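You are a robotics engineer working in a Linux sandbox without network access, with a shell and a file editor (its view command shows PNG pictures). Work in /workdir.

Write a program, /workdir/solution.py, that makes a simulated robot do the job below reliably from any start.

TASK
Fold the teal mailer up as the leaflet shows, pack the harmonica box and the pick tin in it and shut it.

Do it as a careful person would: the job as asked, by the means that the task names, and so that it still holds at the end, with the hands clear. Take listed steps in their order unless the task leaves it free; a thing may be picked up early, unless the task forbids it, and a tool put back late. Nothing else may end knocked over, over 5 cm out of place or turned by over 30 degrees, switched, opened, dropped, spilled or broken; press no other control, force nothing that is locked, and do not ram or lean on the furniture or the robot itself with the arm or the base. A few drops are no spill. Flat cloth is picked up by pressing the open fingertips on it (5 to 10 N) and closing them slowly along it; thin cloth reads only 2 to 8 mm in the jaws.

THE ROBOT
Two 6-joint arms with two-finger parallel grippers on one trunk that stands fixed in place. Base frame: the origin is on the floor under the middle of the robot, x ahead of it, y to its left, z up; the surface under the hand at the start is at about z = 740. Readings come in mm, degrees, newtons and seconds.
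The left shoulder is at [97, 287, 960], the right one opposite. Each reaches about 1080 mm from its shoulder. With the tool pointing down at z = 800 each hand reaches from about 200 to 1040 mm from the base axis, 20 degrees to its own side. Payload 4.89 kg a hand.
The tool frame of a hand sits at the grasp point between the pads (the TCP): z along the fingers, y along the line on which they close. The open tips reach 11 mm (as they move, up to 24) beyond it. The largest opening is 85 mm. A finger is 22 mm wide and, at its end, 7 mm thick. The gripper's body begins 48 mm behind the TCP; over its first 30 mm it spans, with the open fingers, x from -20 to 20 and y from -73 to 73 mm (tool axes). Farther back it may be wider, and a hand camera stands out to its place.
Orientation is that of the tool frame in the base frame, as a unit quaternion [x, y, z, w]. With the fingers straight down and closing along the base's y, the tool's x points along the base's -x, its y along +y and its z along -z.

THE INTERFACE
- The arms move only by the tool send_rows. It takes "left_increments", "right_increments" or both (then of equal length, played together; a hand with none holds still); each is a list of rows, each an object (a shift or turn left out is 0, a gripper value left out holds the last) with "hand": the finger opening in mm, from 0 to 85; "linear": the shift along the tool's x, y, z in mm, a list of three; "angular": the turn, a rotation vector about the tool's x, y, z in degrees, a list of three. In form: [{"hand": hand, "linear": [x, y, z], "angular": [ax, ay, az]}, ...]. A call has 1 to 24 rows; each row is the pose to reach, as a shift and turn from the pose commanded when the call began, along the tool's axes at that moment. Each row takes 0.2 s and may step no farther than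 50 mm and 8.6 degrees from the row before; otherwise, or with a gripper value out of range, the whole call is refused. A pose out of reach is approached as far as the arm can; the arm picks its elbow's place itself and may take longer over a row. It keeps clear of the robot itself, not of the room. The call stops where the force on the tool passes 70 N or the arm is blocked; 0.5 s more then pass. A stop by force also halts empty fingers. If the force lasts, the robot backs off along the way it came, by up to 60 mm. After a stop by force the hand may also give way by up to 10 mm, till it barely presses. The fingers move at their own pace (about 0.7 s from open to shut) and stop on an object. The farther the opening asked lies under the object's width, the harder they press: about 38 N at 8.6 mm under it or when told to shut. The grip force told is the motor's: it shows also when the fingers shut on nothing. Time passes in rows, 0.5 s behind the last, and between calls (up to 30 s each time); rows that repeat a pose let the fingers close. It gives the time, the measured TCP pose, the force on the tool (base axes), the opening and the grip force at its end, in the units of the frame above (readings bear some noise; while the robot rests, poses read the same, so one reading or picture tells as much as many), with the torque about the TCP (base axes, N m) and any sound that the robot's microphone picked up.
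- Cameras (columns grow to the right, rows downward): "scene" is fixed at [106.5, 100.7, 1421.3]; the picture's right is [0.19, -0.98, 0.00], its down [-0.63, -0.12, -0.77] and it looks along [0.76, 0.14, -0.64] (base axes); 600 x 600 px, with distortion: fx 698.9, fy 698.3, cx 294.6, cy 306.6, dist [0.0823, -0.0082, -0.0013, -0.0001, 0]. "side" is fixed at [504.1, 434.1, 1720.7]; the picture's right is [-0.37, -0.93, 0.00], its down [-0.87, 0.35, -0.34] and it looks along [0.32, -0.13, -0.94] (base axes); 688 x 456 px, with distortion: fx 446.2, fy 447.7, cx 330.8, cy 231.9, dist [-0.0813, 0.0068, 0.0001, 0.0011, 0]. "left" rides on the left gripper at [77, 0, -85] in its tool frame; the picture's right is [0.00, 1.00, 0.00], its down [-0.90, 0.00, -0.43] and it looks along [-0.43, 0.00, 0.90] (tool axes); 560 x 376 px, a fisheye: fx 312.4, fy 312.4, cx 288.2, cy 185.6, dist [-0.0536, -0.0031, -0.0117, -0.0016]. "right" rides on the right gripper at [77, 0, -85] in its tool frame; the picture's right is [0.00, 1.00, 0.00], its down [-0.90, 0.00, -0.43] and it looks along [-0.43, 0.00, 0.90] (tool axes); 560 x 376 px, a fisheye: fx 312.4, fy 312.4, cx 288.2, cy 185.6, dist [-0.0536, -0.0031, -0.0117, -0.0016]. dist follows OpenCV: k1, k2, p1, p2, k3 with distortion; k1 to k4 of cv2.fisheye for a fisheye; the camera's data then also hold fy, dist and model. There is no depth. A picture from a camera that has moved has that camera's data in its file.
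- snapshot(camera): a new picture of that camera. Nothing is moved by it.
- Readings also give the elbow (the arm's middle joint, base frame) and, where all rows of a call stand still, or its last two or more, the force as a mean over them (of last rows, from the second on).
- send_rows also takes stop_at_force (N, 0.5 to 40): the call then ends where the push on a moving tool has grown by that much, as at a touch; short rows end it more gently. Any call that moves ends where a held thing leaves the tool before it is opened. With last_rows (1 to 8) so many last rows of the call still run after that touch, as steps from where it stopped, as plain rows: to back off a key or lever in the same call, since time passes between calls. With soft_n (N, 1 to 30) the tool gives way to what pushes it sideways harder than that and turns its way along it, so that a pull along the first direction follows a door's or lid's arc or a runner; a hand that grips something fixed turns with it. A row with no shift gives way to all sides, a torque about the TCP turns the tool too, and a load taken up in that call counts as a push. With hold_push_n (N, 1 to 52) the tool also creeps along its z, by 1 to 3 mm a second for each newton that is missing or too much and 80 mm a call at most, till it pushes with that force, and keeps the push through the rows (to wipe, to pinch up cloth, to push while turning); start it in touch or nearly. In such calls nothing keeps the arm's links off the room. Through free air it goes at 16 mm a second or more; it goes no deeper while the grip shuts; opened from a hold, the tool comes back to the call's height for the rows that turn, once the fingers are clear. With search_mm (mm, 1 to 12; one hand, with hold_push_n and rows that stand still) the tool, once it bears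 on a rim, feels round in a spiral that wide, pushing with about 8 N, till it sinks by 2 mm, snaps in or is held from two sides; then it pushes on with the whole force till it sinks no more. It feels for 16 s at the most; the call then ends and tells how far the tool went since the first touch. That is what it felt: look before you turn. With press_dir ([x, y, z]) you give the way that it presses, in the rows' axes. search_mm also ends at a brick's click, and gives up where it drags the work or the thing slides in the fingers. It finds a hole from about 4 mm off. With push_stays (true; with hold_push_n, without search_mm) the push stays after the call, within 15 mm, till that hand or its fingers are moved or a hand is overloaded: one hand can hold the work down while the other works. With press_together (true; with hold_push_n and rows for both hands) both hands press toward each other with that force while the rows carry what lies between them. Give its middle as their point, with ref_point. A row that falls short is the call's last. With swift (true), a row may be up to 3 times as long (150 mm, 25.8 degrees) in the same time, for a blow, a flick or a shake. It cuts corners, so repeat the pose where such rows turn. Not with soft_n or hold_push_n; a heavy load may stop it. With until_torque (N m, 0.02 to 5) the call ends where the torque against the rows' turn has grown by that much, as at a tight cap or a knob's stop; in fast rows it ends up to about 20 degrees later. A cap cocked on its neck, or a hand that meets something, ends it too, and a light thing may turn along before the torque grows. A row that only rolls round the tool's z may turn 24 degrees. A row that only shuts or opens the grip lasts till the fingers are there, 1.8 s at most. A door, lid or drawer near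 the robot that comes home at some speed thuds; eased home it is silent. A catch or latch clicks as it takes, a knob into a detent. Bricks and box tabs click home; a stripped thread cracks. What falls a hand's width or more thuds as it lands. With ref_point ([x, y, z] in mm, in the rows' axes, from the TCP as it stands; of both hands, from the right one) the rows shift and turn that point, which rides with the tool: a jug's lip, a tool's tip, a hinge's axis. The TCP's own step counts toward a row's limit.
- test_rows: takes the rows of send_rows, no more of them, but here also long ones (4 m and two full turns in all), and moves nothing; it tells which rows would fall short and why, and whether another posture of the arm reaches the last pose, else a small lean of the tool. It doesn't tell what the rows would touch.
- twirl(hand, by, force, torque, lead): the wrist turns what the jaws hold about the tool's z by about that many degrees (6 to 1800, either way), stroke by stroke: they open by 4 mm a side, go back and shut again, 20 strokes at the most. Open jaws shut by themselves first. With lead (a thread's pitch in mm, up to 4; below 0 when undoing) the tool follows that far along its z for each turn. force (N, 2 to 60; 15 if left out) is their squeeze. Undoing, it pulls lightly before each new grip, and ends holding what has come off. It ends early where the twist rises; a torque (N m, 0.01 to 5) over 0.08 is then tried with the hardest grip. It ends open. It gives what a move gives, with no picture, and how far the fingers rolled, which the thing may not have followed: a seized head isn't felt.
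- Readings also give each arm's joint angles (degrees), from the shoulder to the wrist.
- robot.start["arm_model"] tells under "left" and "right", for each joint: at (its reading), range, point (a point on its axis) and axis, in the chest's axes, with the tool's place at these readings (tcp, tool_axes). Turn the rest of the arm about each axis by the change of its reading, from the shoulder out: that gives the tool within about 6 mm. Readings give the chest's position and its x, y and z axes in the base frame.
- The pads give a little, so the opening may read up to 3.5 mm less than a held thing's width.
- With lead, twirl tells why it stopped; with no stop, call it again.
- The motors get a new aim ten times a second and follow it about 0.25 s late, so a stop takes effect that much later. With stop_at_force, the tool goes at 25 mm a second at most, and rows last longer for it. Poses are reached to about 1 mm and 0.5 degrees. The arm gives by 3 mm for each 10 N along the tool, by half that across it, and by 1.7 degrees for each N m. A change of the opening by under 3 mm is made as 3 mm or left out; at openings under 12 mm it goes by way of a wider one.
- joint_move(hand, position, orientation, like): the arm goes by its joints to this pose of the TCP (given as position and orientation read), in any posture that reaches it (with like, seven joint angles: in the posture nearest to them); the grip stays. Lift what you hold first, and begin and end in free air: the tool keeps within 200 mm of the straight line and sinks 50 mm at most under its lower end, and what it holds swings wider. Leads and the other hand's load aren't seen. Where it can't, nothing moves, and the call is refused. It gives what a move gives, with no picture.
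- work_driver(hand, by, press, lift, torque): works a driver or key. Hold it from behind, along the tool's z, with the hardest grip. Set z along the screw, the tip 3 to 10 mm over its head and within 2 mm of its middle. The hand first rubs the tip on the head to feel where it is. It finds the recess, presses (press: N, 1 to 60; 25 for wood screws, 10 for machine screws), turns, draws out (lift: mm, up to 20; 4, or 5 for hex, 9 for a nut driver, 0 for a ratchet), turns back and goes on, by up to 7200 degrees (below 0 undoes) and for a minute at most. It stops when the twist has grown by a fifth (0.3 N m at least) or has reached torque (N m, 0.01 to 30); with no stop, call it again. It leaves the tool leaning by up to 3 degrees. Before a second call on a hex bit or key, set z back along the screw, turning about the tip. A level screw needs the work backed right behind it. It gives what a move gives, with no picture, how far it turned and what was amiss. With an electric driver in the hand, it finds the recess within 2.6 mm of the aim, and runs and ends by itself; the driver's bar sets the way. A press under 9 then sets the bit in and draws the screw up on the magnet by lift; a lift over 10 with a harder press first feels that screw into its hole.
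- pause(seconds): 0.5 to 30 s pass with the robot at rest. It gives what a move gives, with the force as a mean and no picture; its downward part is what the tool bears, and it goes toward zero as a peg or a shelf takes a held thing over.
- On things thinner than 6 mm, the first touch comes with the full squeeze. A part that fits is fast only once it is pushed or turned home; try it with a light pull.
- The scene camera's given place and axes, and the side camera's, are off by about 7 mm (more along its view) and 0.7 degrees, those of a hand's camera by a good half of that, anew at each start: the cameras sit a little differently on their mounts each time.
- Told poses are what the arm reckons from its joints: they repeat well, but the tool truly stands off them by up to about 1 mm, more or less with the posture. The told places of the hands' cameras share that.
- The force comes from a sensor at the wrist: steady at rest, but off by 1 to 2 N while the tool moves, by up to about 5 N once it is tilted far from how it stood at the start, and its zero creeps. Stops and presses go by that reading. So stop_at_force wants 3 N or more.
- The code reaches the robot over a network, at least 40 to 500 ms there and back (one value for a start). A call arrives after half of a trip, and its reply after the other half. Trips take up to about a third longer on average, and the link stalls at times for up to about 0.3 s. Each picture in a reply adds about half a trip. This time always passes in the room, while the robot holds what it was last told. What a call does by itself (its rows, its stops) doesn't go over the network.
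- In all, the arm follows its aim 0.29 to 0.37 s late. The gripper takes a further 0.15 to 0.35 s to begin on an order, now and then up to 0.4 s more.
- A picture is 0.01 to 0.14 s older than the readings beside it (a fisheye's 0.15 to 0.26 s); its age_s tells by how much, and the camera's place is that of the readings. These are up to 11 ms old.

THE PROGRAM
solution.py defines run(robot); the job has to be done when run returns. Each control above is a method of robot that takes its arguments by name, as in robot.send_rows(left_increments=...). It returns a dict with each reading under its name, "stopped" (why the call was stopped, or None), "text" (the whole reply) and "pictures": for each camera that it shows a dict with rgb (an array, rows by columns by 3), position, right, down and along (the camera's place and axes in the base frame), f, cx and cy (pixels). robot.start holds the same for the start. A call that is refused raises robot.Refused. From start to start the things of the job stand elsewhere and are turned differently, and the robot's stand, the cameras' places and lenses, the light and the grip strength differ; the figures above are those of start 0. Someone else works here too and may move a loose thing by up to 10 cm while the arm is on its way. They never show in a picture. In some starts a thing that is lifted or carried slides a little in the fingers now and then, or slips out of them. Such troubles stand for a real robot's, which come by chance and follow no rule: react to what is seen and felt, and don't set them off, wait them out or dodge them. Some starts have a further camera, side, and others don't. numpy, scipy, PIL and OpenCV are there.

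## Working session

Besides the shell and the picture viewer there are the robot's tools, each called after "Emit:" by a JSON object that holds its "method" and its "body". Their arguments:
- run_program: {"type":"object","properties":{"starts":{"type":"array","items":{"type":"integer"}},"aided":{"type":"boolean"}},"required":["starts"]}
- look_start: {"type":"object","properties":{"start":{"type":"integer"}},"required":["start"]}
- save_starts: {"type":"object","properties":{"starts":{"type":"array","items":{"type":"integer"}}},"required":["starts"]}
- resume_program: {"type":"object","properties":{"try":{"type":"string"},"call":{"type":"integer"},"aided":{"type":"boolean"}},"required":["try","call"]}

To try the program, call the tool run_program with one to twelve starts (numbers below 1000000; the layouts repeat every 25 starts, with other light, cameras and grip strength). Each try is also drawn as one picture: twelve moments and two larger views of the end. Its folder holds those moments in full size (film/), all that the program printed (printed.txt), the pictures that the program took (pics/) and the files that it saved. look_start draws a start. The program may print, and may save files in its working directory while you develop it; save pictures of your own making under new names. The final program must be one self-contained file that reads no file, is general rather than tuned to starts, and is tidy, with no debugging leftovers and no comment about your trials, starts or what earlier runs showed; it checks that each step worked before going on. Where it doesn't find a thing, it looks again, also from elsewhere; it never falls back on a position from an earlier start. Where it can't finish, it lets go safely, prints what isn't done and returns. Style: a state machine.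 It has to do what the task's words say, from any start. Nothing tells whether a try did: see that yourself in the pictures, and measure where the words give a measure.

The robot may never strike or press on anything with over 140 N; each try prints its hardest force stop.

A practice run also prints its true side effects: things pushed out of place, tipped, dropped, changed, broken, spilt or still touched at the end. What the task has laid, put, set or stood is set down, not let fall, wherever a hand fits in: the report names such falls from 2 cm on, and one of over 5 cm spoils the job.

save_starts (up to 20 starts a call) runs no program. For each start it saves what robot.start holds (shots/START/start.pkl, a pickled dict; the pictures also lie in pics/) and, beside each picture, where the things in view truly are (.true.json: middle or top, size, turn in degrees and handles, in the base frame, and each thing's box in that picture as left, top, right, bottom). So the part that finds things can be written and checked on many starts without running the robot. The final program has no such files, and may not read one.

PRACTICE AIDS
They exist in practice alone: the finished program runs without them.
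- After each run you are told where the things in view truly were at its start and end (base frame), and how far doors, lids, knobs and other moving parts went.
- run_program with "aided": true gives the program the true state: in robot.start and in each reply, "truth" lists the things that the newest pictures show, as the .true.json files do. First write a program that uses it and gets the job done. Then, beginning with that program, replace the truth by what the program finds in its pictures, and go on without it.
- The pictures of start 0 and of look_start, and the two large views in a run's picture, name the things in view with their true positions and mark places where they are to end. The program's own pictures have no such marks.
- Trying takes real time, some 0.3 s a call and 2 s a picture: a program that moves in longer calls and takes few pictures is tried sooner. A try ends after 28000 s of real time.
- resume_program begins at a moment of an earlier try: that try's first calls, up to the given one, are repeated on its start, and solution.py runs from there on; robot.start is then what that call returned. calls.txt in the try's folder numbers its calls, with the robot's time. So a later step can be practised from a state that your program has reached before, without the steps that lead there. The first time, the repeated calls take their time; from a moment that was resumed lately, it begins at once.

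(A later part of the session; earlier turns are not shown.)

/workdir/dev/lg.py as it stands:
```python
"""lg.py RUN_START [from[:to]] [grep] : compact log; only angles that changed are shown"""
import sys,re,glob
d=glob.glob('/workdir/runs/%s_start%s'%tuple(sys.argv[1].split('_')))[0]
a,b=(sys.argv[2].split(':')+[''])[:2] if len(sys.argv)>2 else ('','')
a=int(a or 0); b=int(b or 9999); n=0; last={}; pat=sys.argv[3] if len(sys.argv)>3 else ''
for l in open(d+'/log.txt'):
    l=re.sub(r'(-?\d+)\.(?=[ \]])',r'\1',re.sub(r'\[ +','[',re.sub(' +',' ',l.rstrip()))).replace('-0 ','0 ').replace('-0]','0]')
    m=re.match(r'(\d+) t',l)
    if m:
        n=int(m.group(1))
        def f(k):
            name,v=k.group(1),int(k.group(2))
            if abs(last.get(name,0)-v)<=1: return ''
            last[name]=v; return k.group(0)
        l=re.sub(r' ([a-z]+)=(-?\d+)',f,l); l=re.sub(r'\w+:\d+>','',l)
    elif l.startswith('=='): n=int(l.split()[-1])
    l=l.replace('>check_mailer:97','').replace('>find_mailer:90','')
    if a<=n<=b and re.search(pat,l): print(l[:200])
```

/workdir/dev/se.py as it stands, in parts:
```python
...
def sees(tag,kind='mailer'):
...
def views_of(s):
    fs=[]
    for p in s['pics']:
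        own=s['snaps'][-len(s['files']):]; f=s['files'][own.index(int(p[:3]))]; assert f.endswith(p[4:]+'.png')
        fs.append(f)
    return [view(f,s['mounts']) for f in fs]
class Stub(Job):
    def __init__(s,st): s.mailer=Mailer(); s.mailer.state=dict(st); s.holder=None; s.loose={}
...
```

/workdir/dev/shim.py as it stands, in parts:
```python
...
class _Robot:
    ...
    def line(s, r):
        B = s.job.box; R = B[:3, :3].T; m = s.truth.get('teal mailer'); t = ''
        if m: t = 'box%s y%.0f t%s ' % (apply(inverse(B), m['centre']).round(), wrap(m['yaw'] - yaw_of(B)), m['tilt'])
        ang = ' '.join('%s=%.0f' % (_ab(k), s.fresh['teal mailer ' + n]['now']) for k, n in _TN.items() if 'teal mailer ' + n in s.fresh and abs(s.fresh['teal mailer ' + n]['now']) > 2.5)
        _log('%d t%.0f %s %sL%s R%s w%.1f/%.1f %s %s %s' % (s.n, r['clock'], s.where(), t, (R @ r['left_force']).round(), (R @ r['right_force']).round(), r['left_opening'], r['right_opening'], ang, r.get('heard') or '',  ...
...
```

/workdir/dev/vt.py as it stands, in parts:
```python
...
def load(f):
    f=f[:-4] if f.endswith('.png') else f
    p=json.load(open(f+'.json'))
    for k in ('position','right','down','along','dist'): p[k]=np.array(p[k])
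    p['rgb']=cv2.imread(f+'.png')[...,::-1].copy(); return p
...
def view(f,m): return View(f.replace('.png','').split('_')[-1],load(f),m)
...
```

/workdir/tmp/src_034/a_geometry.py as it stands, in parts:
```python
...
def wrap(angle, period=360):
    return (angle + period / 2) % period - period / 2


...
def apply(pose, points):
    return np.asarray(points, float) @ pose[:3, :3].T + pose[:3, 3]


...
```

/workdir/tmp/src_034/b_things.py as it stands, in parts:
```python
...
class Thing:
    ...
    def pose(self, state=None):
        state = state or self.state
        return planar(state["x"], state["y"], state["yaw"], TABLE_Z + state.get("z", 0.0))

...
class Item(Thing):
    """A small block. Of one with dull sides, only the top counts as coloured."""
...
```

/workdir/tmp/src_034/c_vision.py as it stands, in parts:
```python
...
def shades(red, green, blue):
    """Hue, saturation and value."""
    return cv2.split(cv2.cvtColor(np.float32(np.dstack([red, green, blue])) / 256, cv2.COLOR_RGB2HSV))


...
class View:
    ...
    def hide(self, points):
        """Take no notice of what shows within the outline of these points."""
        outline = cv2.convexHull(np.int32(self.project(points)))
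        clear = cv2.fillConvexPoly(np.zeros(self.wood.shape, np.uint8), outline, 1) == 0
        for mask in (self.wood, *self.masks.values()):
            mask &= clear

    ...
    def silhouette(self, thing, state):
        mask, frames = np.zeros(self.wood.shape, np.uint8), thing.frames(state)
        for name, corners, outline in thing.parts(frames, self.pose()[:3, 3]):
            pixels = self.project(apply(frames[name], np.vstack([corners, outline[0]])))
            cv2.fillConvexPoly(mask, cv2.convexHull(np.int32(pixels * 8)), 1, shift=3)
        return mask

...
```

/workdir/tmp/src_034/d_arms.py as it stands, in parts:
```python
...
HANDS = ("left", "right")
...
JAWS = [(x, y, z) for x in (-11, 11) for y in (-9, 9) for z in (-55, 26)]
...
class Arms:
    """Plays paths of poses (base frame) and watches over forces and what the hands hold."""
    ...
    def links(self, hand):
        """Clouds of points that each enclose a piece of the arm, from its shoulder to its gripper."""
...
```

View /workdir/tmp/a.png

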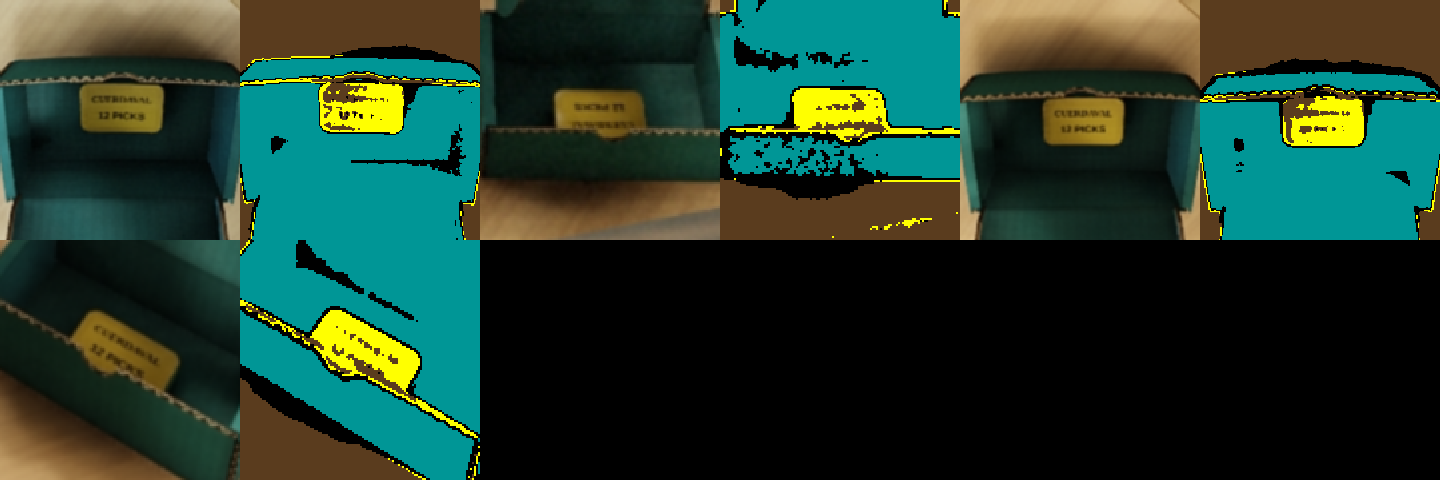

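```bash
cd /workdir; for t in 134 137 142 248 124 257 263 127; do echo "#### $t"; python3 dev/lg.py 039_$t 0:999 "see pick|see harm|== check_packed|== pack" | head -24 | cut -c1-90; done
```

```text
#### 134
 see pick tin True ['0.96', '0.00'] err[1 -0.7 8 ] y-0.4 t0
 see pick tin True ['0.99'] err[0.6 1.2 8 ] y0.6 t0
 see pick tin True ['0.98'] err[-0.1 0.3 8 ] y1.6 t0
 see pick tin False ['0.00', '0.00'] err[-0.1 0.3 8 ] y1.6 t0
 see pick tin True ['0.98', '0.00'] err[-0.4 0.6 8 ] y1.3 t0
== pack_item side -1 call 196
 see pick tin True ['0.98'] err[-0.8 0.6 8 ] y1.8 t0
== check_packed side -1 call 210
 see pick tin False ['0.00'] err[239.4 -72.5 9 ] y12.8 t0
 see pick tin False ['0.00', '0.00'] err[239.4 -72.5 12 ] y12.8 t0
 see pick tin False ['0.00', '0.00'] err[239.4 -72.5 12 ] y12.8 t0
 see pick tin False ['0.00', '0.00'] err[239.4 -72.5 12 ] y12.8 t0
 see pick tin False ['0.00', '0.00'] err[239.4 -72.5 12 ] y12.8 t0
 see pick tin False ['0.00', '0.00'] err[239.4 -72.5 12 ] y12.8 t0
 see pick tin False ['0.00', '0.00'] err[239.4 -72.5 12 ] y12.8 t0
 see pick tin False ['0.00', '0.00'] err[239.4 -72.5 12 ] y12.8 t0
 see pick tin False ['0.00', '0.00'] err[239.4 -72.5 12 ] y12.8 t0
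 see pick tin False ['0.00', '0.00'] err[239.4 -72.5 12 ] y12.8 t0
 see pick tin False ['0.00', '0.00'] err[239.4 -72.5 12 ] y12.8 t0
 see pick tin False ['0.00', '0.00'] err[239.4 -72.5 12 ] y12.8 t0
 see pick tin False ['0.00', '0.00'] err[239.4 -72.5 12 ] y12.8 t0
#### 137
 see pick tin True ['0.97', '0.97'] err[0.4 -0.6 8 ] y0.5 t0
 see pick tin True ['0.99'] err[-0.7 -0.7 8 ] y0.1 t0
 see pick tin True ['0.98', '0.94'] err[-0.8 -1.5 8 ] y1.9 t0
 see pick tin True ['0.99'] err[-1.3 -1 8 ] y0.1 t0
 see pick tin True ['0.99'] err[-1 -1 8] y0.8 t0
 see pick tin False ['0.00', '0.00'] err[-1 -1 8] y0.8 t0
 see pick tin True ['0.98', '0.00'] err[-1.1 0.1 8 ] y0.5 t0
== pack_item side -1 call 203
 see pick tin True ['0.99'] err[-1.3 1.1 8 ] y0.5 t0
== check_packed side -1 call 217
 see pick tin False ['0.00'] err[240.2 -74.2 9 ] y13.5 t0
 see pick tin False ['0.00', '0.00'] err[240.2 -74.2 12 ] y13.5 t0
 see pick tin True ['0.83', '0.79'] err[-0.4 4.8 12 ] y3.9 t0
== pack_item side -1 call 231
 see pick tin True ['0.84'] err[-1.1 3.7 12 ] y2.3 t0
== check_packed side -1 call 247
 see pick tin False ['0.69'] err[0.1 2.8 9 ] y1.3 t0
 see pick tin False ['0.69', '0.75'] err[0.1 2.8 12 ] y1.3 t0
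 see pick tin True ['0.80', '0.81'] err[0.9 4.7 12 ] y3.2 t0
== pack_item side -1 call 261
 see pick tin True ['0.85'] err[-0.9 2.7 12 ] y0.8 t0
== check_packed side -1 call 277
 see pick tin False ['0.76'] err[0.1 2.8 8 ] y-0.2 t0
 see pick tin False ['0.76', '0.77'] err[0.1 2.8 11 ] y-0.2 t0
#### 142
 see pick tin True ['0.98', '0.87'] err[-0.8 0.4 8 ] y-1.2 t0
 see pick tin True ['0.99'] err[0.1 1.4 8 ] y-0.5 t0
 see pick tin True ['0.97'] err[-1.4 -0.4 8 ] y-0.7 t0
 see pick tin False ['0.00', '0.66'] err[-1.4 -0.4 8 ] y-0.7 t0
 see pick tin True ['0.98', '0.66'] err[-1.5 0.6 8 ] y-0.4 t0
== pack_item side -1 call 227
 see pick tin True ['0.99'] err[-1.5 1 8 ] y-0.1 t0
== check_packed side -1 call 241
 see pick tin False ['0.00'] err[233.4 -80.9 8 ] y11.9 t0
 see pick tin False ['0.00', '0.00'] err[233.4 -80.9 11 ] y11.9 t0
 see pick tin True ['0.80', '0.34'] err[-1.2 2.9 11 ] y-1.6 t0
== pack_item side -1 call 255
 see pick tin True ['0.82'] err[-2.1 1.8 11 ] y0.5 t0
== check_packed side -1 call 271
 see pick tin False ['0.00'] err[-0.1 2.1 8 ] y0.5 t0
 see pick tin False ['0.00', '0.35'] err[-0.1 2.1 11 ] y0.5 t0
 see pick tin True ['0.82', '0.31'] err[-6.6 3.5 11 ] y3.3 t0
== pack_item side -1 call 285
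 see pick tin True ['0.82'] err[-1.8 2.3 11 ] y1.0 t0
== check_packed side -1 call 301
 see pick tin False ['0.00'] err[0.4 1.6 8 ] y-0.0 t0
 see pick tin False ['0.00', '0.36'] err[0.4 1.6 11 ] y-0.0 t0
 see pick tin False ['0.81', '0.37'] err[0.4 1.6 11 ] y-0.0 t0
 see pick tin False ['0.37', '0.37'] err[0.4 1.6 11 ] y-0.0 t0
#### 248
 see pick tin True ['0.97', '0.97'] err[-0.1 -0.8 8 ] y-0.7 t0
 see pick tin True ['0.99'] err[0 -1.3 8 ] y-0.2 t0
 see pick tin True ['0.99'] err[0.5 -1.9 8 ] y0.2 t0
 see pick tin False ['0.00', '0.00'] err[0.5 -1.9 8 ] y0.2 t0
 see pick tin True ['0.98', '0.00'] err[-1.1 -1.5 8 ] y0.2 t0
== pack_item side -1 call 208
 see pick tin True ['0.99'] err[-1 -1.9 8 ] y-0.2 t0
== check_packed side -1 call 222
 see pick tin False ['0.00'] err[240.4 -81.9 8 ] y10.8 t0
 see pick tin False ['0.00', '0.00'] err[240.4 -81.9 11 ] y10.8 t0
 see pick tin True ['0.80', '0.66'] err[-0.7 -0.7 11 ] y2.4 t0
== pack_item side -1 call 236
 see pick tin True ['0.90'] err[-1.7 0.1 11 ] y1.0 t0
== check_packed side -1 call 252
 see pick tin False ['0.00'] err[-0.5 -0.7 8 ] y-0.0 t0
 see pick tin False ['0.00', '0.67'] err[-0.5 -0.7 11 ] y-0.0 t0
 see pick tin True ['0.81', '0.65'] err[-0.9 -1.8 11 ] y1.3 t0
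== pack_item side -1 call 266
 see pick tin True ['0.89'] err[-2 -0.4 11 ] y0.8 t0
== check_packed side -1 call 282
 see pick tin False ['0.00'] err[0 0 8] y0.8 t0
 see pick tin False ['0.00', '0.67'] err[0 0 11] y0.8 t0
 see pick tin True ['0.82', '0.69'] err[-1 -0.6 11 ] y1.3 t0
== pack_item side -1 call 296
#### 124
 see pick tin True ['0.43', '0.87'] err[-1.4 2.8 8 ] y-1.3 t0
 see pick tin True ['0.97'] err[-0.3 1.9 8 ] y-0.7 t0
 see pick tin True ['0.96'] err[-0.2 -1.6 8 ] y0.2 t0
 see pick tin True ['0.00', '0.84'] err[-3.5 0.8 8 ] y1.3 t0
== pack_item side -1 call 246
 see pick tin True ['0.98'] err[-1.9 0.5 8 ] y0.2 t0
== check_packed side -1 call 260
 see pick tin True ['0.91'] err[-3.3 0.2 8 ] y2.2 t0
 see harmonica box True ['0.95', '0.98'] err[1 -4.2 10 ] y-0.2 t0
 see harmonica box True ['0.99'] err[-0.3 -3.4 10 ] y0.0 t0
 see harmonica box True ['0.99', '0.98'] err[1.4 -2.9 10 ] y0.2 t0
== pack_item side -1 call 274
 see harmonica box True ['1.00'] err[-0.4 -3 10 ] y0.2 t0
== check_packed side -1 call 288
 see harmonica box True ['0.98'] err[-1.5 0.1 10 ] y-0.3 t0
#### 257
 see pick tin True ['0.98', '0.97'] err[0.3 -1 8 ] y0.6 t0
 see pick tin True ['0.99'] err[0.8 -1 8 ] y0.3 t0
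 see pick tin True ['0.98'] err[0.3 -1 8 ] y0.1 t0
 see pick tin False ['0.00', '0.00'] err[0.3 -1 8 ] y0.1 t0
 see pick tin True ['0.98', '0.00'] err[-1.3 -0.6 8 ] y0.7 t0
== pack_item side -1 call 191
 see pick tin True ['0.99'] err[-0.9 -0.8 8 ] y0.9 t0
== check_packed side -1 call 205
 see pick tin True ['0.93'] err[-2 -0.8 8 ] y0.1 t0
 see harmonica box True ['0.95', '0.89'] err[-1.4 2.2 10 ] y-0.1 t0
 see harmonica box True ['0.97'] err[-0.5 1.6 10 ] y0.6 t0
 see harmonica box True ['0.98', '0.97'] err[0 -0.1 10 ] y-0.5 t0
== pack_item side -1 call 219
 see harmonica box True ['0.98'] err[1 -0.1 10 ] y-0.6 t0
== check_packed side -1 call 233
 see harmonica box True ['0.98'] err[0.7 -0.3 10 ] y-0.1 t0
#### 263
 see pick tin True ['0.98', '0.78'] err[-0.3 -0.2 8 ] y-0.8 t0
 see pick tin True ['0.99'] err[1 1.1 8 ] y0.0 t0
 see pick tin True ['0.99'] err[0.1 -0.6 8 ] y1.1 t0
 see pick tin False ['0.00', '0.79'] err[0.1 -0.6 8 ] y1.1 t0
 see pick tin True ['0.98', '0.79'] err[-1 1.1 8 ] y0.5 t0
== pack_item side -1 call 263
 see pick tin True ['0.99'] err[-1.3 1.3 8 ] y-0.1 t0
== check_packed side -1 call 277
 see pick tin True ['0.89'] err[-1.1 1.7 9 ] y1.2 t0
 see harmonica box True ['0.00', '0.99'] err[0.8 0.2 10 ] y-0.4 t0
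 see harmonica box True ['0.99'] err[-0.9 -0.2 10 ] y-0.1 t0
 see harmonica box True ['0.99', '0.98'] err[0.3 -0.3 10 ] y0.0 t0
== pack_item side -1 call 291
 see harmonica box True ['1.00'] err[-1.4 -0.6 10 ] y-0.2 t0
== check_packed side -1 call 302
 see harmonica box False ['0.00'] err[-1.1 0.3 -10 ] y-0.2 t0
 see harmonica box True ['0.00', '0.98'] err[0.6 -0.1 10 ] y-0.5 t0
== pack_item side -1 call 313
 see harmonica box True ['1.00'] err[-1.2 -0.6 10 ] y-0.2 t0
== check_packed side -1 call 328
 see harmonica box True ['0.99'] err[-0.2 0.9 10 ] y0.2 t0
#### 127
 see pick tin True ['0.98', '0.92'] err[0.3 1.2 8 ] y-0.1 t0
 see pick tin True ['0.99'] err[0.6 0.2 8 ] y0.3 t0
 see pick tin True ['0.99'] err[1.5 -1 8 ] y0.2 t0
```

```bash
cd /workdir; cat tmp/it.py; echo ------; cat tmp/sh.py; echo -----; cat tmp/mr.py; echo ----; cat dev/vt.py; cat dev/shim.py 2>/dev/null | head -150; ls dev
```

```text
# replay all item sightings of the runs
exec(open('/workdir/dev/se.py').read())
import os
from multiprocessing import Pool
def one(d):
    tag=d.split('/')[-1].replace('_start','_'); out=[]
    try: S=sees(tag,'item')
    except Exception as e: return []
    for s in S:
        if s['name'] not in s['truth']: continue
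        try: V=views_of(s)
        except Exception: continue
        V=sorted(V,key=lambda v:v.camera=='scene')
        j=Job.__new__(Job)
        it=Item("pick tin","yellow",(61,39,17),4,False) if 'tin' in s['name'] else Item("harmonica box","red",(108,33,21),.5,True)
        for v in V:
            it.state=dict(s['before']); ok=j.see_item(it,[v],s['folds'][0]); t=s['truth'][s['name']]
            e=apply(inverse(it.pose()),t['centre'])[:2]
            out.append((tag,s['pics'][0],s['name'],v.camera,s['where'].split('>')[-1].split(':')[0],ok,agreement(it,[v]),e,wrap(t['yaw']-it.state['yaw'],180)))
    return out
D=[d for d in sorted(glob.glob('/workdir/runs/0[23]*_start*')) if os.path.exists(d+'/sees.pkl')]
R=sum(Pool(4).map(one,D),[])
from collections import defaultdict
G=defaultdict(list)
for r in R: G[r[2],r[4],r[3]].append(r)
for k,g in G.items():
    ok=[r for r in g if r[5]]
    print(k,len(ok),'/',len(g),'agree',np.round(np.percentile([r[6] for r in ok],[0,10,50]),2).tolist() if ok else '','maxerr',np.abs([r[7] for r in ok]).max(0) if ok else '','yaw %.1f'%max([abs(r[8]) for r in ok]+[0]))
    if k[2]!='scene': print('    missed',[(r[0],r[1][:3]) for r in g if not r[5]][:14])
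    print('    off',[(r[0],r[1][:3],r[7].round().tolist(),round(r[8]),round(r[6],2)) for r in ok if np.abs(r[7]).max()>(8 if k[1]=='find_item' else 3) or abs(r[8])>5][:8])
------
# all saved starts: survey's first fit, then the items from each camera
exec(open('/workdir/tmp/s5.py').read().split("if __name__")[0])
from multiprocessing import Pool
def one(n):
    T=truth(n); j=Job(Rb(n)); t0=time.process_time(); V=j.look(); dt=time.process_time()-t0
    area=(planar(750,280,TABLE_YAW,TABLE_Z),500,240); j.mailer.put(area[0])
    search(j.mailer,V,area,range(0,360,8),CARD,6); refine(j.mailer,V,PLACE_SPREAD,(16,10,6,3),CAMERAS)
    a=agreement(j.mailer,V); e=err(j.mailer,T['teal mailer']); j.table,con=find_table_edge(V)
    out=[]
    for it in (j.tin,j.harmonica):
        for v in V:
            it.state=dict(x=0.,y=0.,yaw=0.,z=0.); ok=j.see_item(it,[v],(j.table@shift(-730,160,0),560,165))
            out.append((it.name,v.camera,ok,np.abs(err(it,T[it.name])[:2]).max() if ok else 0))
    return n,a,min(agreement(j.mailer,[v]) for v in V),e,con,(j.table[0,3]-j.table[1,3])/2**.5,out,dt
R=Pool(2).map(one,sorted(int(x) for x in os.listdir('/workdir/shots')))
print('agree',sorted((round(r[1],2),r[0]) for r in R)[:5]); print('minview',sorted((round(r[2],2),r[0]) for r in R)[:6])
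print('err',np.abs([r[3] for r in R]).max(0)); print('contrast',sorted((round(r[4],2),r[0],round(r[5])) for r in R)[:6],'look s',np.mean([r[7] for r in R]))
for k in range(6):
    o=[(r[0],)+r[6][k] for r in R]; print(o[0][1:3],sum(x[3] for x in o),'/',len(o),'false',[(x[0],round(x[4])) for x in o if x[4]>25])
-----
exec(open('/workdir/dev/se.py').read())
import os
from multiprocessing import Pool
def one(d):
    tag=d.split('/')[-1].replace('_start','_'); out=[]
    for s in sees(tag):
        try: V=views_of(s)
        except Exception: continue
        j=Stub(s['before']); ok=j.see_mailer(V,s['folds'])
        dif=max(abs(j.folds[k]-s['after'].get(k,0)) for k in PANELS)
        out.append((tag,s['pics'][0][:3],s['where'][:22],ok,round(float(agreement(j.mailer,V)),2),round(math.hypot(j.folds['x']-s['after']['x'],j.folds['y']-s['after']['y']),1),round(dif)))
    return out
R=sum(Pool(2).map(one,[d for r in sys.argv[1:] for d in sorted(glob.glob('/workdir/runs/%s_start*'%r)) if os.path.exists(d+'/sees.pkl')]),[])
print(len(R),'failed',[r for r in R if not r[3]]); print('low',sorted(R,key=lambda r:r[4])[:4]); print('changed',[r for r in R if r[5]>1 or r[6]>4])
----
import sys,glob,json,time
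exec(''.join(open(f).read() for f in sorted(glob.glob('/workdir/src/[abc]_*.py'))))
np.set_printoptions(precision=1,suppress=True,linewidth=200)
def load(f):
    f=f[:-4] if f.endswith('.png') else f
    p=json.load(open(f+'.json'))
    for k in ('position','right','down','along','dist'): p[k]=np.array(p[k])
    p['rgb']=cv2.imread(f+'.png')[...,::-1].copy(); return p
def mounts(): return {(c,k):0. for c in CAMERAS for k in range(6)}
def view(f,m): return View(f.replace('.png','').split('_')[-1],load(f),m)
def truth(n):
    th={}
    for f in glob.glob(f'/workdir/shots/{n}/pics/*.true.json'):
        for t in json.load(open(f))['things']: th[t['name']]=t
    return th
def over(v,thing,sc=1,reach=3):
    im=cv2.resize(np.ascontiguousarray(v.lens['rgb'][...,::-1]),None,fx=sc,fy=sc,interpolation=cv2.INTER_CUBIC); F=thing.frames(thing.state)
    for n,c,o in thing.parts(F,v.pose()[:3,3]):
        for p in v.project(apply(F[n],o[0])): cv2.circle(im,tuple(np.int32((p+.5)*sc-.5+.5).tolist()),0 if sc<2 else 1,(255,0,255),-1)
    for n,P,t,nr in v.edges(thing,thing.state,reach):
        for p in t: cv2.circle(im,tuple(np.int32((p+.5)*sc).tolist()),1,(0,255,255),-1)
    return im
def mont(ims,cols,fn='/workdir/tmp/a.png'):
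    H=max(i.shape[0] for i in ims); W=max(i.shape[1] for i in ims)
    ims=[cv2.copyMakeBorder(i,0,H-i.shape[0],0,W-i.shape[1],cv2.BORDER_CONSTANT) for i in ims]
    while len(ims)%cols: ims.append(ims[0]*0)
    cv2.imwrite(fn,np.vstack([np.hstack(ims[i:i+cols]) for i in range(0,len(ims),cols)]))
AREA=(planar(740*.707+330*.707,740*.707-330*.707,-135,TABLE_Z),560,220)
def err(th,t): return vec(th.state['x']-t['centre'][0],th.state['y']-t['centre'][1],wrap(th.state['yaw']-t['yaw'],th.period))


# ===== dev shim =====
import pickle, sys, base64, traceback, time
np.set_printoptions(precision=1, suppress=True, linewidth=200)
RESUME = []
FINE = ''
STOP_AT = None
_TN = {'floor': 'xx', 'front': 'front wall', 'back': 'back wall', 'lid': 'lid', 'tuck': 'tuck flap'}
for _s in ('left', 'right'):
    _TN.update({_s + ' front ear': _s + ' front ear', _s + ' back ear': _s + ' back ear', _s + ' wing': _s + ' lid wing',
                _s + ' outer': _s + ' outer wall', _s + ' top': _s + ' wall top', _s + ' inner': _s + ' inner wall'})
def _ab(k): return ''.join(w[0] for w in k.split()) if ' ' in k else k[0]
def _log(*a): open('log.txt', 'a').write(' '.join(str(x) for x in a) + '\n')
class _Robot:
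    def __init__(s, r):
        s.r = r; s.start = r.start; s.Refused = r.Refused; s.n = 0; s.truth = {}; s.fresh = {}; s.job = None; s.see(r.start); s.pics = []
    def see(s, r):
        t = r.get('truth')
        if isinstance(t, dict): t = t.get('things')
        if t: s.fresh = {x['name']: x for x in t}; s.truth.update(s.fresh)
        s.clock = r.get('clock')
    def where(s):
        fs = [f for f in traceback.extract_stack() if f.name in Job.__dict__ and f.name not in ('run', 'move', 'reach', 'look') and f.lineno < _SHIM_LINE and f.lineno > _JOB_LINE]
        return '>'.join('%s:%d' % (f.name, f.lineno - _JOB_LINE) for f in fs[-2:])
    def line(s, r):
        B = s.job.box; R = B[:3, :3].T; m = s.truth.get('teal mailer'); t = ''
        if m: t = 'box%s y%.0f t%s ' % (apply(inverse(B), m['centre']).round(), wrap(m['yaw'] - yaw_of(B)), m['tilt'])
        ang = ' '.join('%s=%.0f' % (_ab(k), s.fresh['teal mailer ' + n]['now']) for k, n in _TN.items() if 'teal mailer ' + n in s.fresh and abs(s.fresh['teal mailer ' + n]['now']) > 2.5)
        _log('%d t%.0f %s %sL%s R%s w%.1f/%.1f %s %s %s' % (s.n, r['clock'], s.where(), t, (R @ r['left_force']).round(), (R @ r['right_force']).round(), r['left_opening'], r['right_opening'], ang, r.get('heard') or '', (r.get('stopped') or '')[:60]))
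    def call(s, name, **kw):
        r = getattr(s.r, name)(**kw); s.n += 1; s.see(r)
        if name != 'snapshot': s.line(r)
        else: s.pics.append('%03d_%s' % (s.n, kw['camera'])); open('readings.pkl', 'ab').write(pickle.dumps((s.pics[-1], {k: v for k, v in r.items() if k.startswith(('left_', 'right_', 'chest'))}, s.job.holder)))
        return r
    def send_rows(s, **kw): return s.call('send_rows', **kw)
    def snapshot(s, **kw): return s.call('snapshot', **kw)
    def pause(s, **kw): return s.call('pause', **kw)
def _pack(j):
    return dict(mounts=dict(j.mounts), table=j.table, things=[dict(t.state) for t in (j.mailer, j.tin, j.harmonica)], aim=dict(j.arms.aim), holds=dict(j.arms.holds),
                rest={k: v for k, v in j.__dict__.items() if k not in ('robot', 'arms', 'mounts', 'table', 'mailer', 'tin', 'harmonica') and not callable(v)})
def _wrap_state(name):
    f = getattr(Job, name)
    def g(j):
        R = j.robot; _log('== %s side %d call %d' % (name, j.side, R.n))
        pickle.dump((name, _pack(j)), open('state_%03d.pkl' % R.n, 'wb'))
        if STOP_AT == name or STOP_AT == (name, j.side): return None
        try: return f(j)
        except Setback as e: _log('!! SETBACK', e); raise
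    g.__name__ = name; setattr(Job, name, g)
def _wrap_see():
    f, fi = Job.see_mailer, Job.see_item
    def g(j, views, folds=None, *a, **k):
        R = j.robot; before = dict(j.folds); t0 = time.process_time(); ok = f(j, views, folds, *a, **k); dt = time.process_time() - t0
        open('sees.pkl', 'ab').write(pickle.dumps((R.pics[-len(views):], 'mailer', before, folds, dict(j.folds), dict(j.mounts), dict(R.truth), R.where())))
        m = R.truth.get('teal mailer'); e = ''
        if m: e = 'err%s y%.1f' % (apply(inverse(j.box), m['centre'])[:2], wrap(m['yaw'] - j.folds['yaw']))
        _log('  see', R.where(), ok, '%.2f' % agreement(j.mailer, views), e, 'moved %.1f' % math.hypot(before['x'] - j.folds['x'], before['y'] - j.folds['y']),
             ' '.join('%s=%.0f/%s' % (_ab(k), j.folds[k], round(R.truth.get('teal mailer ' + _TN[k], {}).get('now', -999))) for g in folds or () for k in (g if isinstance(g, tuple) else (g,))), '%.1fs' % dt)
        return ok
    def gi(j, it, views, *a, **k):
        R = j.robot; before = dict(it.state); ok = fi(j, it, views, *a, **k); m = R.truth.get(it.name); e = ''
        open('sees.pkl', 'ab').write(pickle.dumps((R.pics[-len(views):], it.name, before, a, dict(it.state), dict(j.mounts), dict(R.truth), R.where())))
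        if m: e = 'err%s y%.1f t%s' % (apply(inverse(it.pose()), m['centre']), wrap(m['yaw'] - it.state['yaw'], 180), m['tilt'])
        _log('  see', it.name, ok, ['%.2f' % agreement(it, [v]) for v in views], e)
        return ok
    Job.see_mailer, Job.see_item = g, gi
def _wrap_send():
    f = Arms.send
    def g(a, rows, grip, **o):
        if o or not FINE or not any(n in a.robot.where() for n in FINE.split(',')): return f(a, rows, grip, **o)
        for k in range(0, len(rows), 1):
            t = f(a, rows[k:k + 1], grip)
            if t: return t
    Arms.send = g
def run(robot):
    _wrap_send()
    R = _Robot(robot); _wrap_see()
    for name in _STATES: _wrap_state(name)
    j = R.job = Job(R)
    j.arms.reading.setdefault('arm_model', _MODEL)
    if RESUME:
        R.n, (name, d) = min(((n, pickle.loads(base64.b64decode(b))) for n, b in RESUME),
                             key=lambda e: sum(distance(e[1][1]['aim'][h], j.arms.aim[h]) for h in HANDS))
        j.mounts.update(d['mounts']); j.table = d['table']; j.arms.aim = d['aim']; j.arms.holds = d['holds']; j.__dict__.update(d['rest'])
        for t, s in zip((j.mailer, j.tin, j.harmonica), d['things']): t.state = s
        j.survey = getattr(j, name)
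    j.run()
    print('t=%.0f' % (R.clock or 0), ' '.join('%s=%.0f' % (_ab(k), R.truth['teal mailer ' + n]['now']) for k, n in _TN.items() if R.truth.get('teal mailer ' + n, {}).get('now') is not None))
_MODEL={'left': {'at': [-29.95, -13.38, 0.01, 119.5, 106.11, 90.01, -29.95], 'range': [[-170.0, 170.0], [-95.0, 112.0], [0.0, 0.0], [2.0, 164.0], [-66.0, 273.0], [-170.0, 170.0], [-175.0, 175.0]], 'point': [[60.0, 420.0, 0.0], [128.9, 300.4, 0.0], [128.9, 300.4, 0.0], [-21.7, 364.9, 413.5], [304.6, 552.8, 304.6], [368.0, 442.8, 304.6], [454.6, 492.7, 204.6]], 'axis': [[0.0, 0.0, -1.0], [-0.4992, 0.8665, 0.0], [0.0, 0.0, 0.0], [-0.4992, 0.8665, 0.0], [0.4992, -0.8665, 0.0], [0.8665, 0.4992, -0.0003], [0.0003, 0.0, 1.0]], 'slides': [False, False, False, False, False, False, False], 'tcp': [454.6, 492.7, 62.5], 'tool_axes': [[-1.0, 0.0, 0.0003], [0.0, 1.0, 0.0], [-0.0003, 0.0, -1.0]]}, 'right': {'at': [27.12, 20.32, 0.0, 82.11, 102.35, 89.94, 27.04], 'range': [[-170.0, 170.0], [-95.0, 112.0], [0.0, 0.0], [2.0, 164.0], [-66.0, 273.0], [-170.0, 170.0], [-175.0, 175.0]], 'point': [[60.0, -420.0, 0.0], [-2.9, -297.2, 0.0], [-2.9, -297.2, 0.0], [188.1, -346.5, 398.6], [528.9, -172.0, 314.2], [471.0, -58.9, 314.2], [559.8, -13.3, 214.1]], 'axis': [[0.0, 0.0, 1.0], [-0.4559, 0.89, 0.0], [0.0, 0.0, 0.0], [-0.4559, 0.89, 0.0], [0.4559, -0.89, 0.0], [-0.89, -0.4559, 0.0012], [-0.0016, 0.0004, -1.0]], 'slides': [False, False, False, False, False, False, False], 'tcp': [559.6, -13.3, 72.1], 'tool_axes': [[-1.0, -0.0015, 0.0016], [-0.0015, 1.0, 0.0004], [-0.0016, 0.0004, -1.0]]}}
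build.py
chk.py
e1.py
e2.py
e3.py
e4.py
ed.py
lg.py
lib0.py
mk.py
mock.py
model.py
pc.py
se.py
shim.py
sp.py
vt.py
x1.py
x10.py
x2.py
x3.py
x4.py
x5.py
x6.py
x7.py
x8.py
x9.py
```

```bash
cd /workdir; python3 - <<'E'
s=open('dev/se.py').read()
s=s.replace("""    return [view(f,s['mounts']) for f in fs]
""","""    V=[view(f,s['mounts']) for f in fs]
    import os
    if os.path.exists(s['dir']+'/readings.pkl'):
        rd={}; f=open(s['dir']+'/readings.pkl','rb')
        while True:
            try: p,r,h=pickle.load(f); rd[p]=(r,h)
            except EOFError: break
        for p,v in zip(s['pics'],V):
            r,h=rd[p]; a=Arms.__new__(Arms); a.reading={**r,'arm_model':model_of(s['dir'])}
            hidden=[l for hand in HANDS if hand!=v.camera for l in a.links(hand)]
            for pts in hidden+([apply(a.pose(v.camera),JAWS)] if v.camera==h else []): v.hide(pts)
    return V
exec([l for l in open('/workdir/dev/shim.py') if l.startswith('_MODEL')][0])
def model_of(d): return _MODEL
""")
open('dev/se.py','w').write(s)
E
cat > tmp/col.py <<'E'
# colour statistics: tin pixels and wood pixels in hand views
exec(open('/workdir/dev/se.py').read())
import os
from multiprocessing import Pool
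def one(d):
    tag=d.split('/')[-1].replace('_start','_'); out=[]
    try: S=sees(tag,'item')
    except Exception as e: return []
    rng=np.random.default_rng(0); nin=0
    for s in S:
        if 'tin' not in s['name'] or s['name'] not in s['truth']: continue
        inbox='check_packed' in s['where']
        if inbox:
            nin+=1
            if nin>1: continue
        try: V=views_of(s)
        except Exception: continue
        t=s['truth'][s['name']]
        for v in V:
            hue,sat,val=shades(*cv2.split(v.rgb)); warm=(hue>15)&(hue<55)&(sat>.15)&(val>.1)
            h0,s0,v0=[np.median(x[warm]) for x in (hue,sat,val)]
            it=Item("pick tin","yellow",(50,24,17),4,False); it.state=dict(x=t['centre'][0],y=t['centre'][1],yaw=t['yaw'],z=t['centre'][2]-8.5-740)
            m=v.silhouette(it,it.state)>0
            big=Item("pick tin","yellow",(90,70,20),4,True); big.state=dict(it.state); far=v.silhouette(big,big.state)==0
            ring=Item("pick tin","yellow",(400,400,1),4,True); ring.state=dict(it.state); near=v.silhouette(ring,ring.state)>0
            F=np.dstack([wrap(hue-h0),sat,val/v0,np.full_like(sat,s0)])
            a=F[m&(sat>.14)&(val>.25*v0)&(np.abs(F[...,0])<40)]; b=F[far&near&warm&(val>.35*v0)&(sat>.5*s0)&(cv2.dilate(np.uint8(v.masks['teal']),np.ones((7,7)))==0)]
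            if len(a)>200 and len(b)>200: out.append((tag,v.camera,inbox,a[rng.integers(len(a),size=300)],b[rng.integers(len(b),size=1500)]))
    return out
D=[d for d in sorted(glob.glob('/workdir/runs/03*_start*')) if os.path.exists(d+'/sees.pkl')]
R=sum(Pool(4).map(one,D),[]); pickle.dump(R,open('/workdir/tmp/col.pkl','wb'))
im=np.full((600,1500,3),255,np.uint8)
def dots(P,c,off):
    for t,s,v,s0 in P: 
        cv2.circle(im,(int(off+(t+20)*10),int(590-(s-s0+.4)*500)),0,c,-1)
for k,sel in enumerate((lambda r:r[1]!='scene' and not r[2],lambda r:r[2],lambda r:r[1]=='scene')):
    for r in R:
        if sel(r): dots(r[4],(160,100,0),500*k)
    for r in R:
        if sel(r): dots(r[3],(0,0,255),500*k)
    for t in (0,6): cv2.line(im,(500*k+(t+20)*10,0),(500*k+(t+20)*10,600),(0,0,0))
cv2.line(im,(0,390),(1500,390),(0,0,0)); cv2.line(im,(0,290),(1500,290),(150,150,150))
cv2.imwrite('/workdir/tmp/a.png',im); print(len(R))
E
time python3 tmp/col.py; nproc
```

```text
162
2
real	0m16.797s
user	0m27.010s
sys	0m1.120s
```

View /workdir/tmp/a.png

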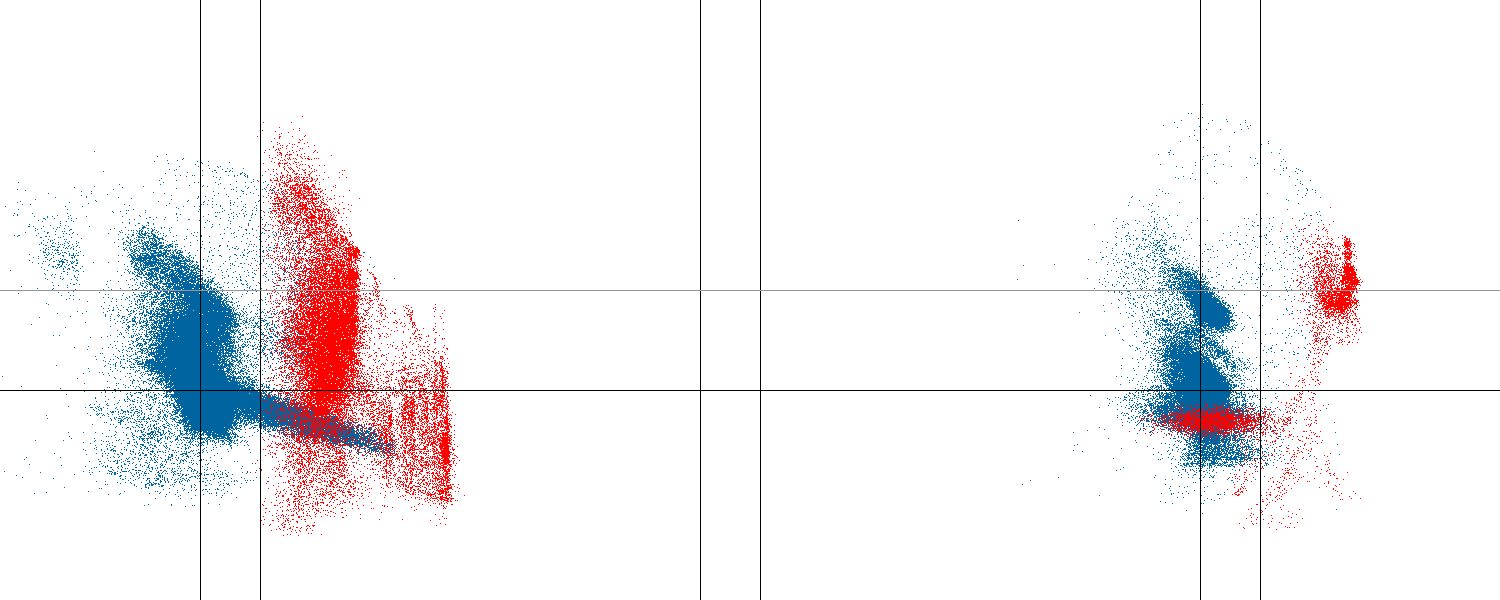

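```bash
cd /workdir; sed -i 's/len(a)>200/len(a)>60/' tmp/col.py; python3 tmp/col.py; python3 - <<'E'
import pickle,numpy as np
R=pickle.load(open('/workdir/tmp/col.pkl','rb'))
for r in R:
    if r[2]: a=r[3]; print(r[0],r[1],'tint',np.percentile(a[:,0],[5,50,95]).round(1),'sat',np.percentile(a[:,1],[5,50]).round(2),'s0 %.2f'%a[0,3],'v %.2f'%np.median(a[:,2]))
E
```

```text
188
```

View /workdir/tmp/a.png

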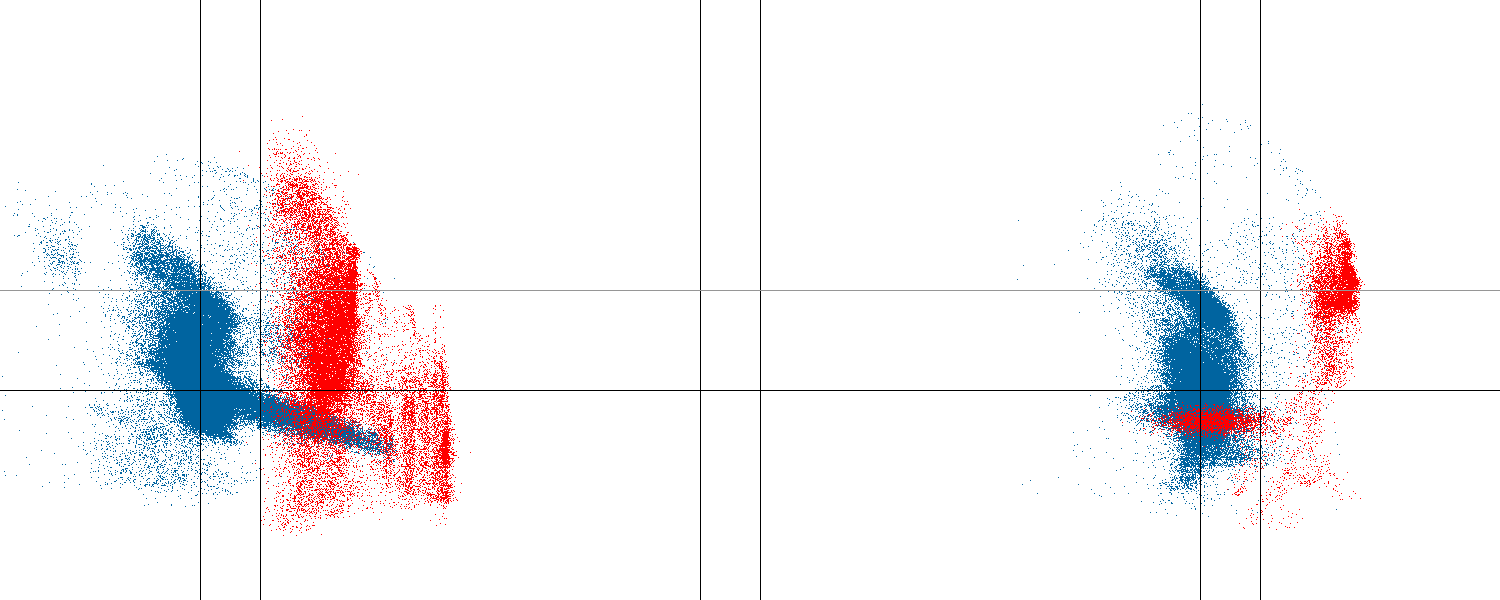

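```bash
cd /workdir; python3 - <<'E'
exec(open('/workdir/dev/se.py').read())
for s in sees('039_137','item'): print(s['pics'],repr(s['where']),s['before'].get('z'),s['folds'][0][1:])
E
```

```text
['010_right', '011_scene'] 'park_tin:298>find_item:150' 0.0 (560, 165)
['013_right'] 'pick:241>approach:227' 0.0 (50, 50)
['021_right', '022_scene'] 'park_tin:298>find_item:150' 0.0 (560, 165)
['024_right'] 'pick:241>approach:227' 0.0 (50, 50)
['031_right'] 'park_tin:307' 0.0 (100, 100)
['199_right', '200_scene'] 'fetch_item:562>find_item:150' 0.0 (560, 165)
['202_right', '203_scene'] 'fetch_item:562>find_item:150' 0.0 (560, 165)
['206_right'] 'pick:241>approach:227' 0.0 (50, 50)
['222_right'] 'check_packed:598' 3.0 (45, 25)
['227_right', '228_scene'] 'fetch_item:562>find_item:150' 0.0 (560, 165)
['230_right', '231_scene'] 'fetch_item:562>find_item:150' 0.0 (560, 165)
['234_right'] 'pick:241>approach:227' 0.0 (50, 50)
['252_right'] 'check_packed:598' 3.0 (45, 25)
['257_right', '258_scene'] 'fetch_item:562>find_item:150' 0.0 (560, 165)
['260_right', '261_scene'] 'fetch_item:562>find_item:150' 0.0 (560, 165)
['264_right'] 'pick:241>approach:227' 0.0 (50, 50)
['282_right'] 'check_packed:598' 3.0 (45, 25)
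['287_right', '288_scene'] 'fetch_item:562>find_item:150' 0.0 (560, 165)
['290_right', '291_scene'] 'fetch_item:562>find_item:150' 0.0 (560, 165)
['293_right', '294_scene'] 'fetch_item:562>find_item:150' 0.0 (560, 165)
['299_right', '300_scene'] 'fetch_item:562>find_item:150' 0.0 (560, 165)
['302_right', '303_scene'] 'fetch_item:562>find_item:150' 0.0 (560, 165)
['306_right'] 'pick:241>approach:227' 0.0 (50, 50)
['324_right'] 'check_packed:598' 3.0 (45, 25)
```

```bash
cd /workdir; python3 - <<'E'
exec(open('/workdir/dev/se.py').read())
for tag in ['030_0','030_6','030_8','030_15','030_17','030_23','030_29','030_35','039_124','039_134','039_137','039_142','039_248','039_257','039_263']:
    s=[s for s in sees(tag,'item') if 'check_packed' in s['where']][0]; v=views_of(s)[-1]; t=s['truth'][s['name']]
    hue,sat,val=shades(*cv2.split(v.rgb)); warm=(hue>15)&(hue<55)&(sat>.15)&(val>.1)
    h0,s0,v0=[np.median(x[warm]) for x in (hue,sat,val)]
    it=Item("pick tin","yellow",(54,30,17),4,False); it.state=dict(x=t['centre'][0],y=t['centre'][1],yaw=t['yaw'],z=t['centre'][2]-8.5-740)
    m=(v.silhouette(it,it.state)>0); m2=m&warm
    print(tag,v.camera,m.sum(),m2.sum(),'tint',np.percentile(hue[m2]-h0,[5,50,95]).round(1),'sat',np.percentile(sat[m2],[5,50]).round(2).tolist(),'s0 %.2f h0 %.1f'%(s0,h0),'v %.2f'%(np.median(val[m2])/v0))
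E
```

```text
Traceback (most recent call last):
  File "<stdin>", line 3, in <module>
IndexError: list index out of range
```

```bash
cd /workdir; cat > tmp/c2.py <<'E'
exec(open('/workdir/dev/se.py').read())
for tag in ['030_0','030_6','030_8','030_15','030_17','030_23','030_29','030_35','039_124','039_134','039_137','039_142','039_248','039_257','039_263']:
    s=[s for s in sees(tag,'item') if s['before'].get('z',0)==3][0]; v=views_of(s)[-1]; t=s['truth'][s['name']]
    hue,sat,val=shades(*cv2.split(v.rgb)); warm=(hue>15)&(hue<55)&(sat>.15)&(val>.1)
    h0,s0,v0=[np.median(x[warm]) for x in (hue,sat,val)]
    it=Item("pick tin","yellow",(54,30,17),4,False); it.state=dict(x=t['centre'][0],y=t['centre'][1],yaw=t['yaw'],z=t['centre'][2]-8.5-740)
    m=(v.silhouette(it,it.state)>0); m2=m&warm
    if m2.any(): print(tag,v.camera,m.sum(),m2.sum(),'tint',np.percentile(hue[m2]-h0,[5,50,95]).round(1),'sat',np.percentile(sat[m2],[5,50]).round(2).tolist(),'s0 %.2f h0 %.1f'%(s0,h0),'v %.2f'%(np.median(val[m2])/v0))
    else: print(tag,m.sum(),t)
E
python3 tmp/c2.py
```

```text
030_0 right 2612 2612 tint [ 7.1  8.5 11.8] sat [0.51, 0.78] s0 0.42 h0 38.8 v 0.74
030_6 right 2549 2549 tint [ 9.5 11.6 13.5] sat [0.59, 0.78] s0 0.47 h0 32.2 v 0.79
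030_8 right 2612 2612 tint [ 8.8 10.5 13.8] sat [0.5, 0.78] s0 0.41 h0 35.5 v 0.76
030_15 right 2394 2394 tint [ 8.1  9.6 12.9] sat [0.53, 0.77] s0 0.38 h0 37.6 v 0.73
030_17 right 2378 2378 tint [ 7.1  9.6 12.4] sat [0.58, 0.78] s0 0.40 h0 37.4 v 0.61
030_23 right 2408 2408 tint [ 9.  11.1 13.2] sat [0.53, 0.77] s0 0.41 h0 36.0 v 0.70
030_29 right 2528 2528 tint [ 7.4  8.8 11.5] sat [0.53, 0.78] s0 0.44 h0 36.6 v 0.77
030_35 right 2534 2532 tint [ 8.1 10.2 11.6] sat [0.56, 0.8] s0 0.44 h0 36.9 v 0.65Traceback (most recent call last):
  File "/workdir/tmp/c2.py", line 3, in <module>
    s=[s for s in sees(tag,'item') if s['before'].get('z',0)==3][0]; v=views_of(s)[-1]; t=s['truth'][s['name']]
                                                                       ~~~~~~~~^^^
  File "<string>", line 34, in views_of
  File "<string>", line 544, in links
KeyError: 'chest position'
```

```bash
cd /workdir; sed -i "s/a.reading={\*\*r,'arm_model'/a.reading={'chest position':(0,0,960),**r,'arm_model'/" dev/se.py; python3 tmp/c2.py | tail -7; python3 -c "
import pickle
f=open('runs/039_start137/readings.pkl','rb'); print(pickle.load(f)[1].keys())"; python3 - <<'E'
import pickle
for n in (124,134,248,257):
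    try: s=pickle.load(open(f'/workdir/shots/{n}/start.pkl','rb')); print(n,s['chest position'],s['chest axes'],s['arm_model']['left']['point'][0])
    except Exception as e: print(n,e)
E
```

```text
030_6 right 2549 2549 tint [ 9.5 11.6 13.5] sat [0.59, 0.78] s0 0.47 h0 32.2 v 0.79
030_8 right 2612 2612 tint [ 8.8 10.5 13.8] sat [0.5, 0.78] s0 0.41 h0 35.5 v 0.76
030_15 right 2394 2394 tint [ 8.1  9.6 12.9] sat [0.53, 0.77] s0 0.38 h0 37.6 v 0.73
030_17 right 2378 2378 tint [ 7.1  9.6 12.4] sat [0.58, 0.78] s0 0.40 h0 37.4 v 0.61
030_23 right 2408 2408 tint [ 9.  11.1 13.2] sat [0.53, 0.77] s0 0.41 h0 36.0 v 0.70
030_29 right 2528 2528 tint [ 7.4  8.8 11.5] sat [0.53, 0.78] s0 0.44 h0 36.6 v 0.77
030_35 right 2534 2532 tint [ 8.1 10.2 11.6] sat [0.56, 0.8] s0 0.44 h0 36.9 v 0.65
dict_keys([])
124 [0.0, -0.1, 959.9] [[1.0, 0.0, 0.0], [0.0, 1.0, 0.0], [0.0, 0.0, 1.0]] [60.0, 420.0, 0.0]
134 [0.0, -0.0, 960.1] [[1.0, 0.0, 0.0], [0.0, 1.0, 0.0], [0.0, 0.0, 1.0]] [60.0, 420.0, 0.0]
248 [-0.1, 0.1, 960.0] [[1.0, 0.0, 0.0], [0.0, 1.0, 0.0], [0.0, 0.0, 1.0]] [60.0, 420.0, 0.0]
257 [-0.1, -0.2, 960.0] [[1.0, 0.0, 0.0], [0.0, 1.0, 0.0], [0.0, 0.0, 1.0]] [60.0, 420.0, 0.0]Traceback (most recent call last):
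  File "/workdir/tmp/c2.py", line 3, in <module>
    s=[s for s in sees(tag,'item') if s['before'].get('z',0)==3][0]; v=views_of(s)[-1]; t=s['truth'][s['name']]
                                                                       ~~~~~~~~^^^
  File "<string>", line 34, in views_of
  File "<string>", line 545, in links
KeyError: 'left_joint angles'
```

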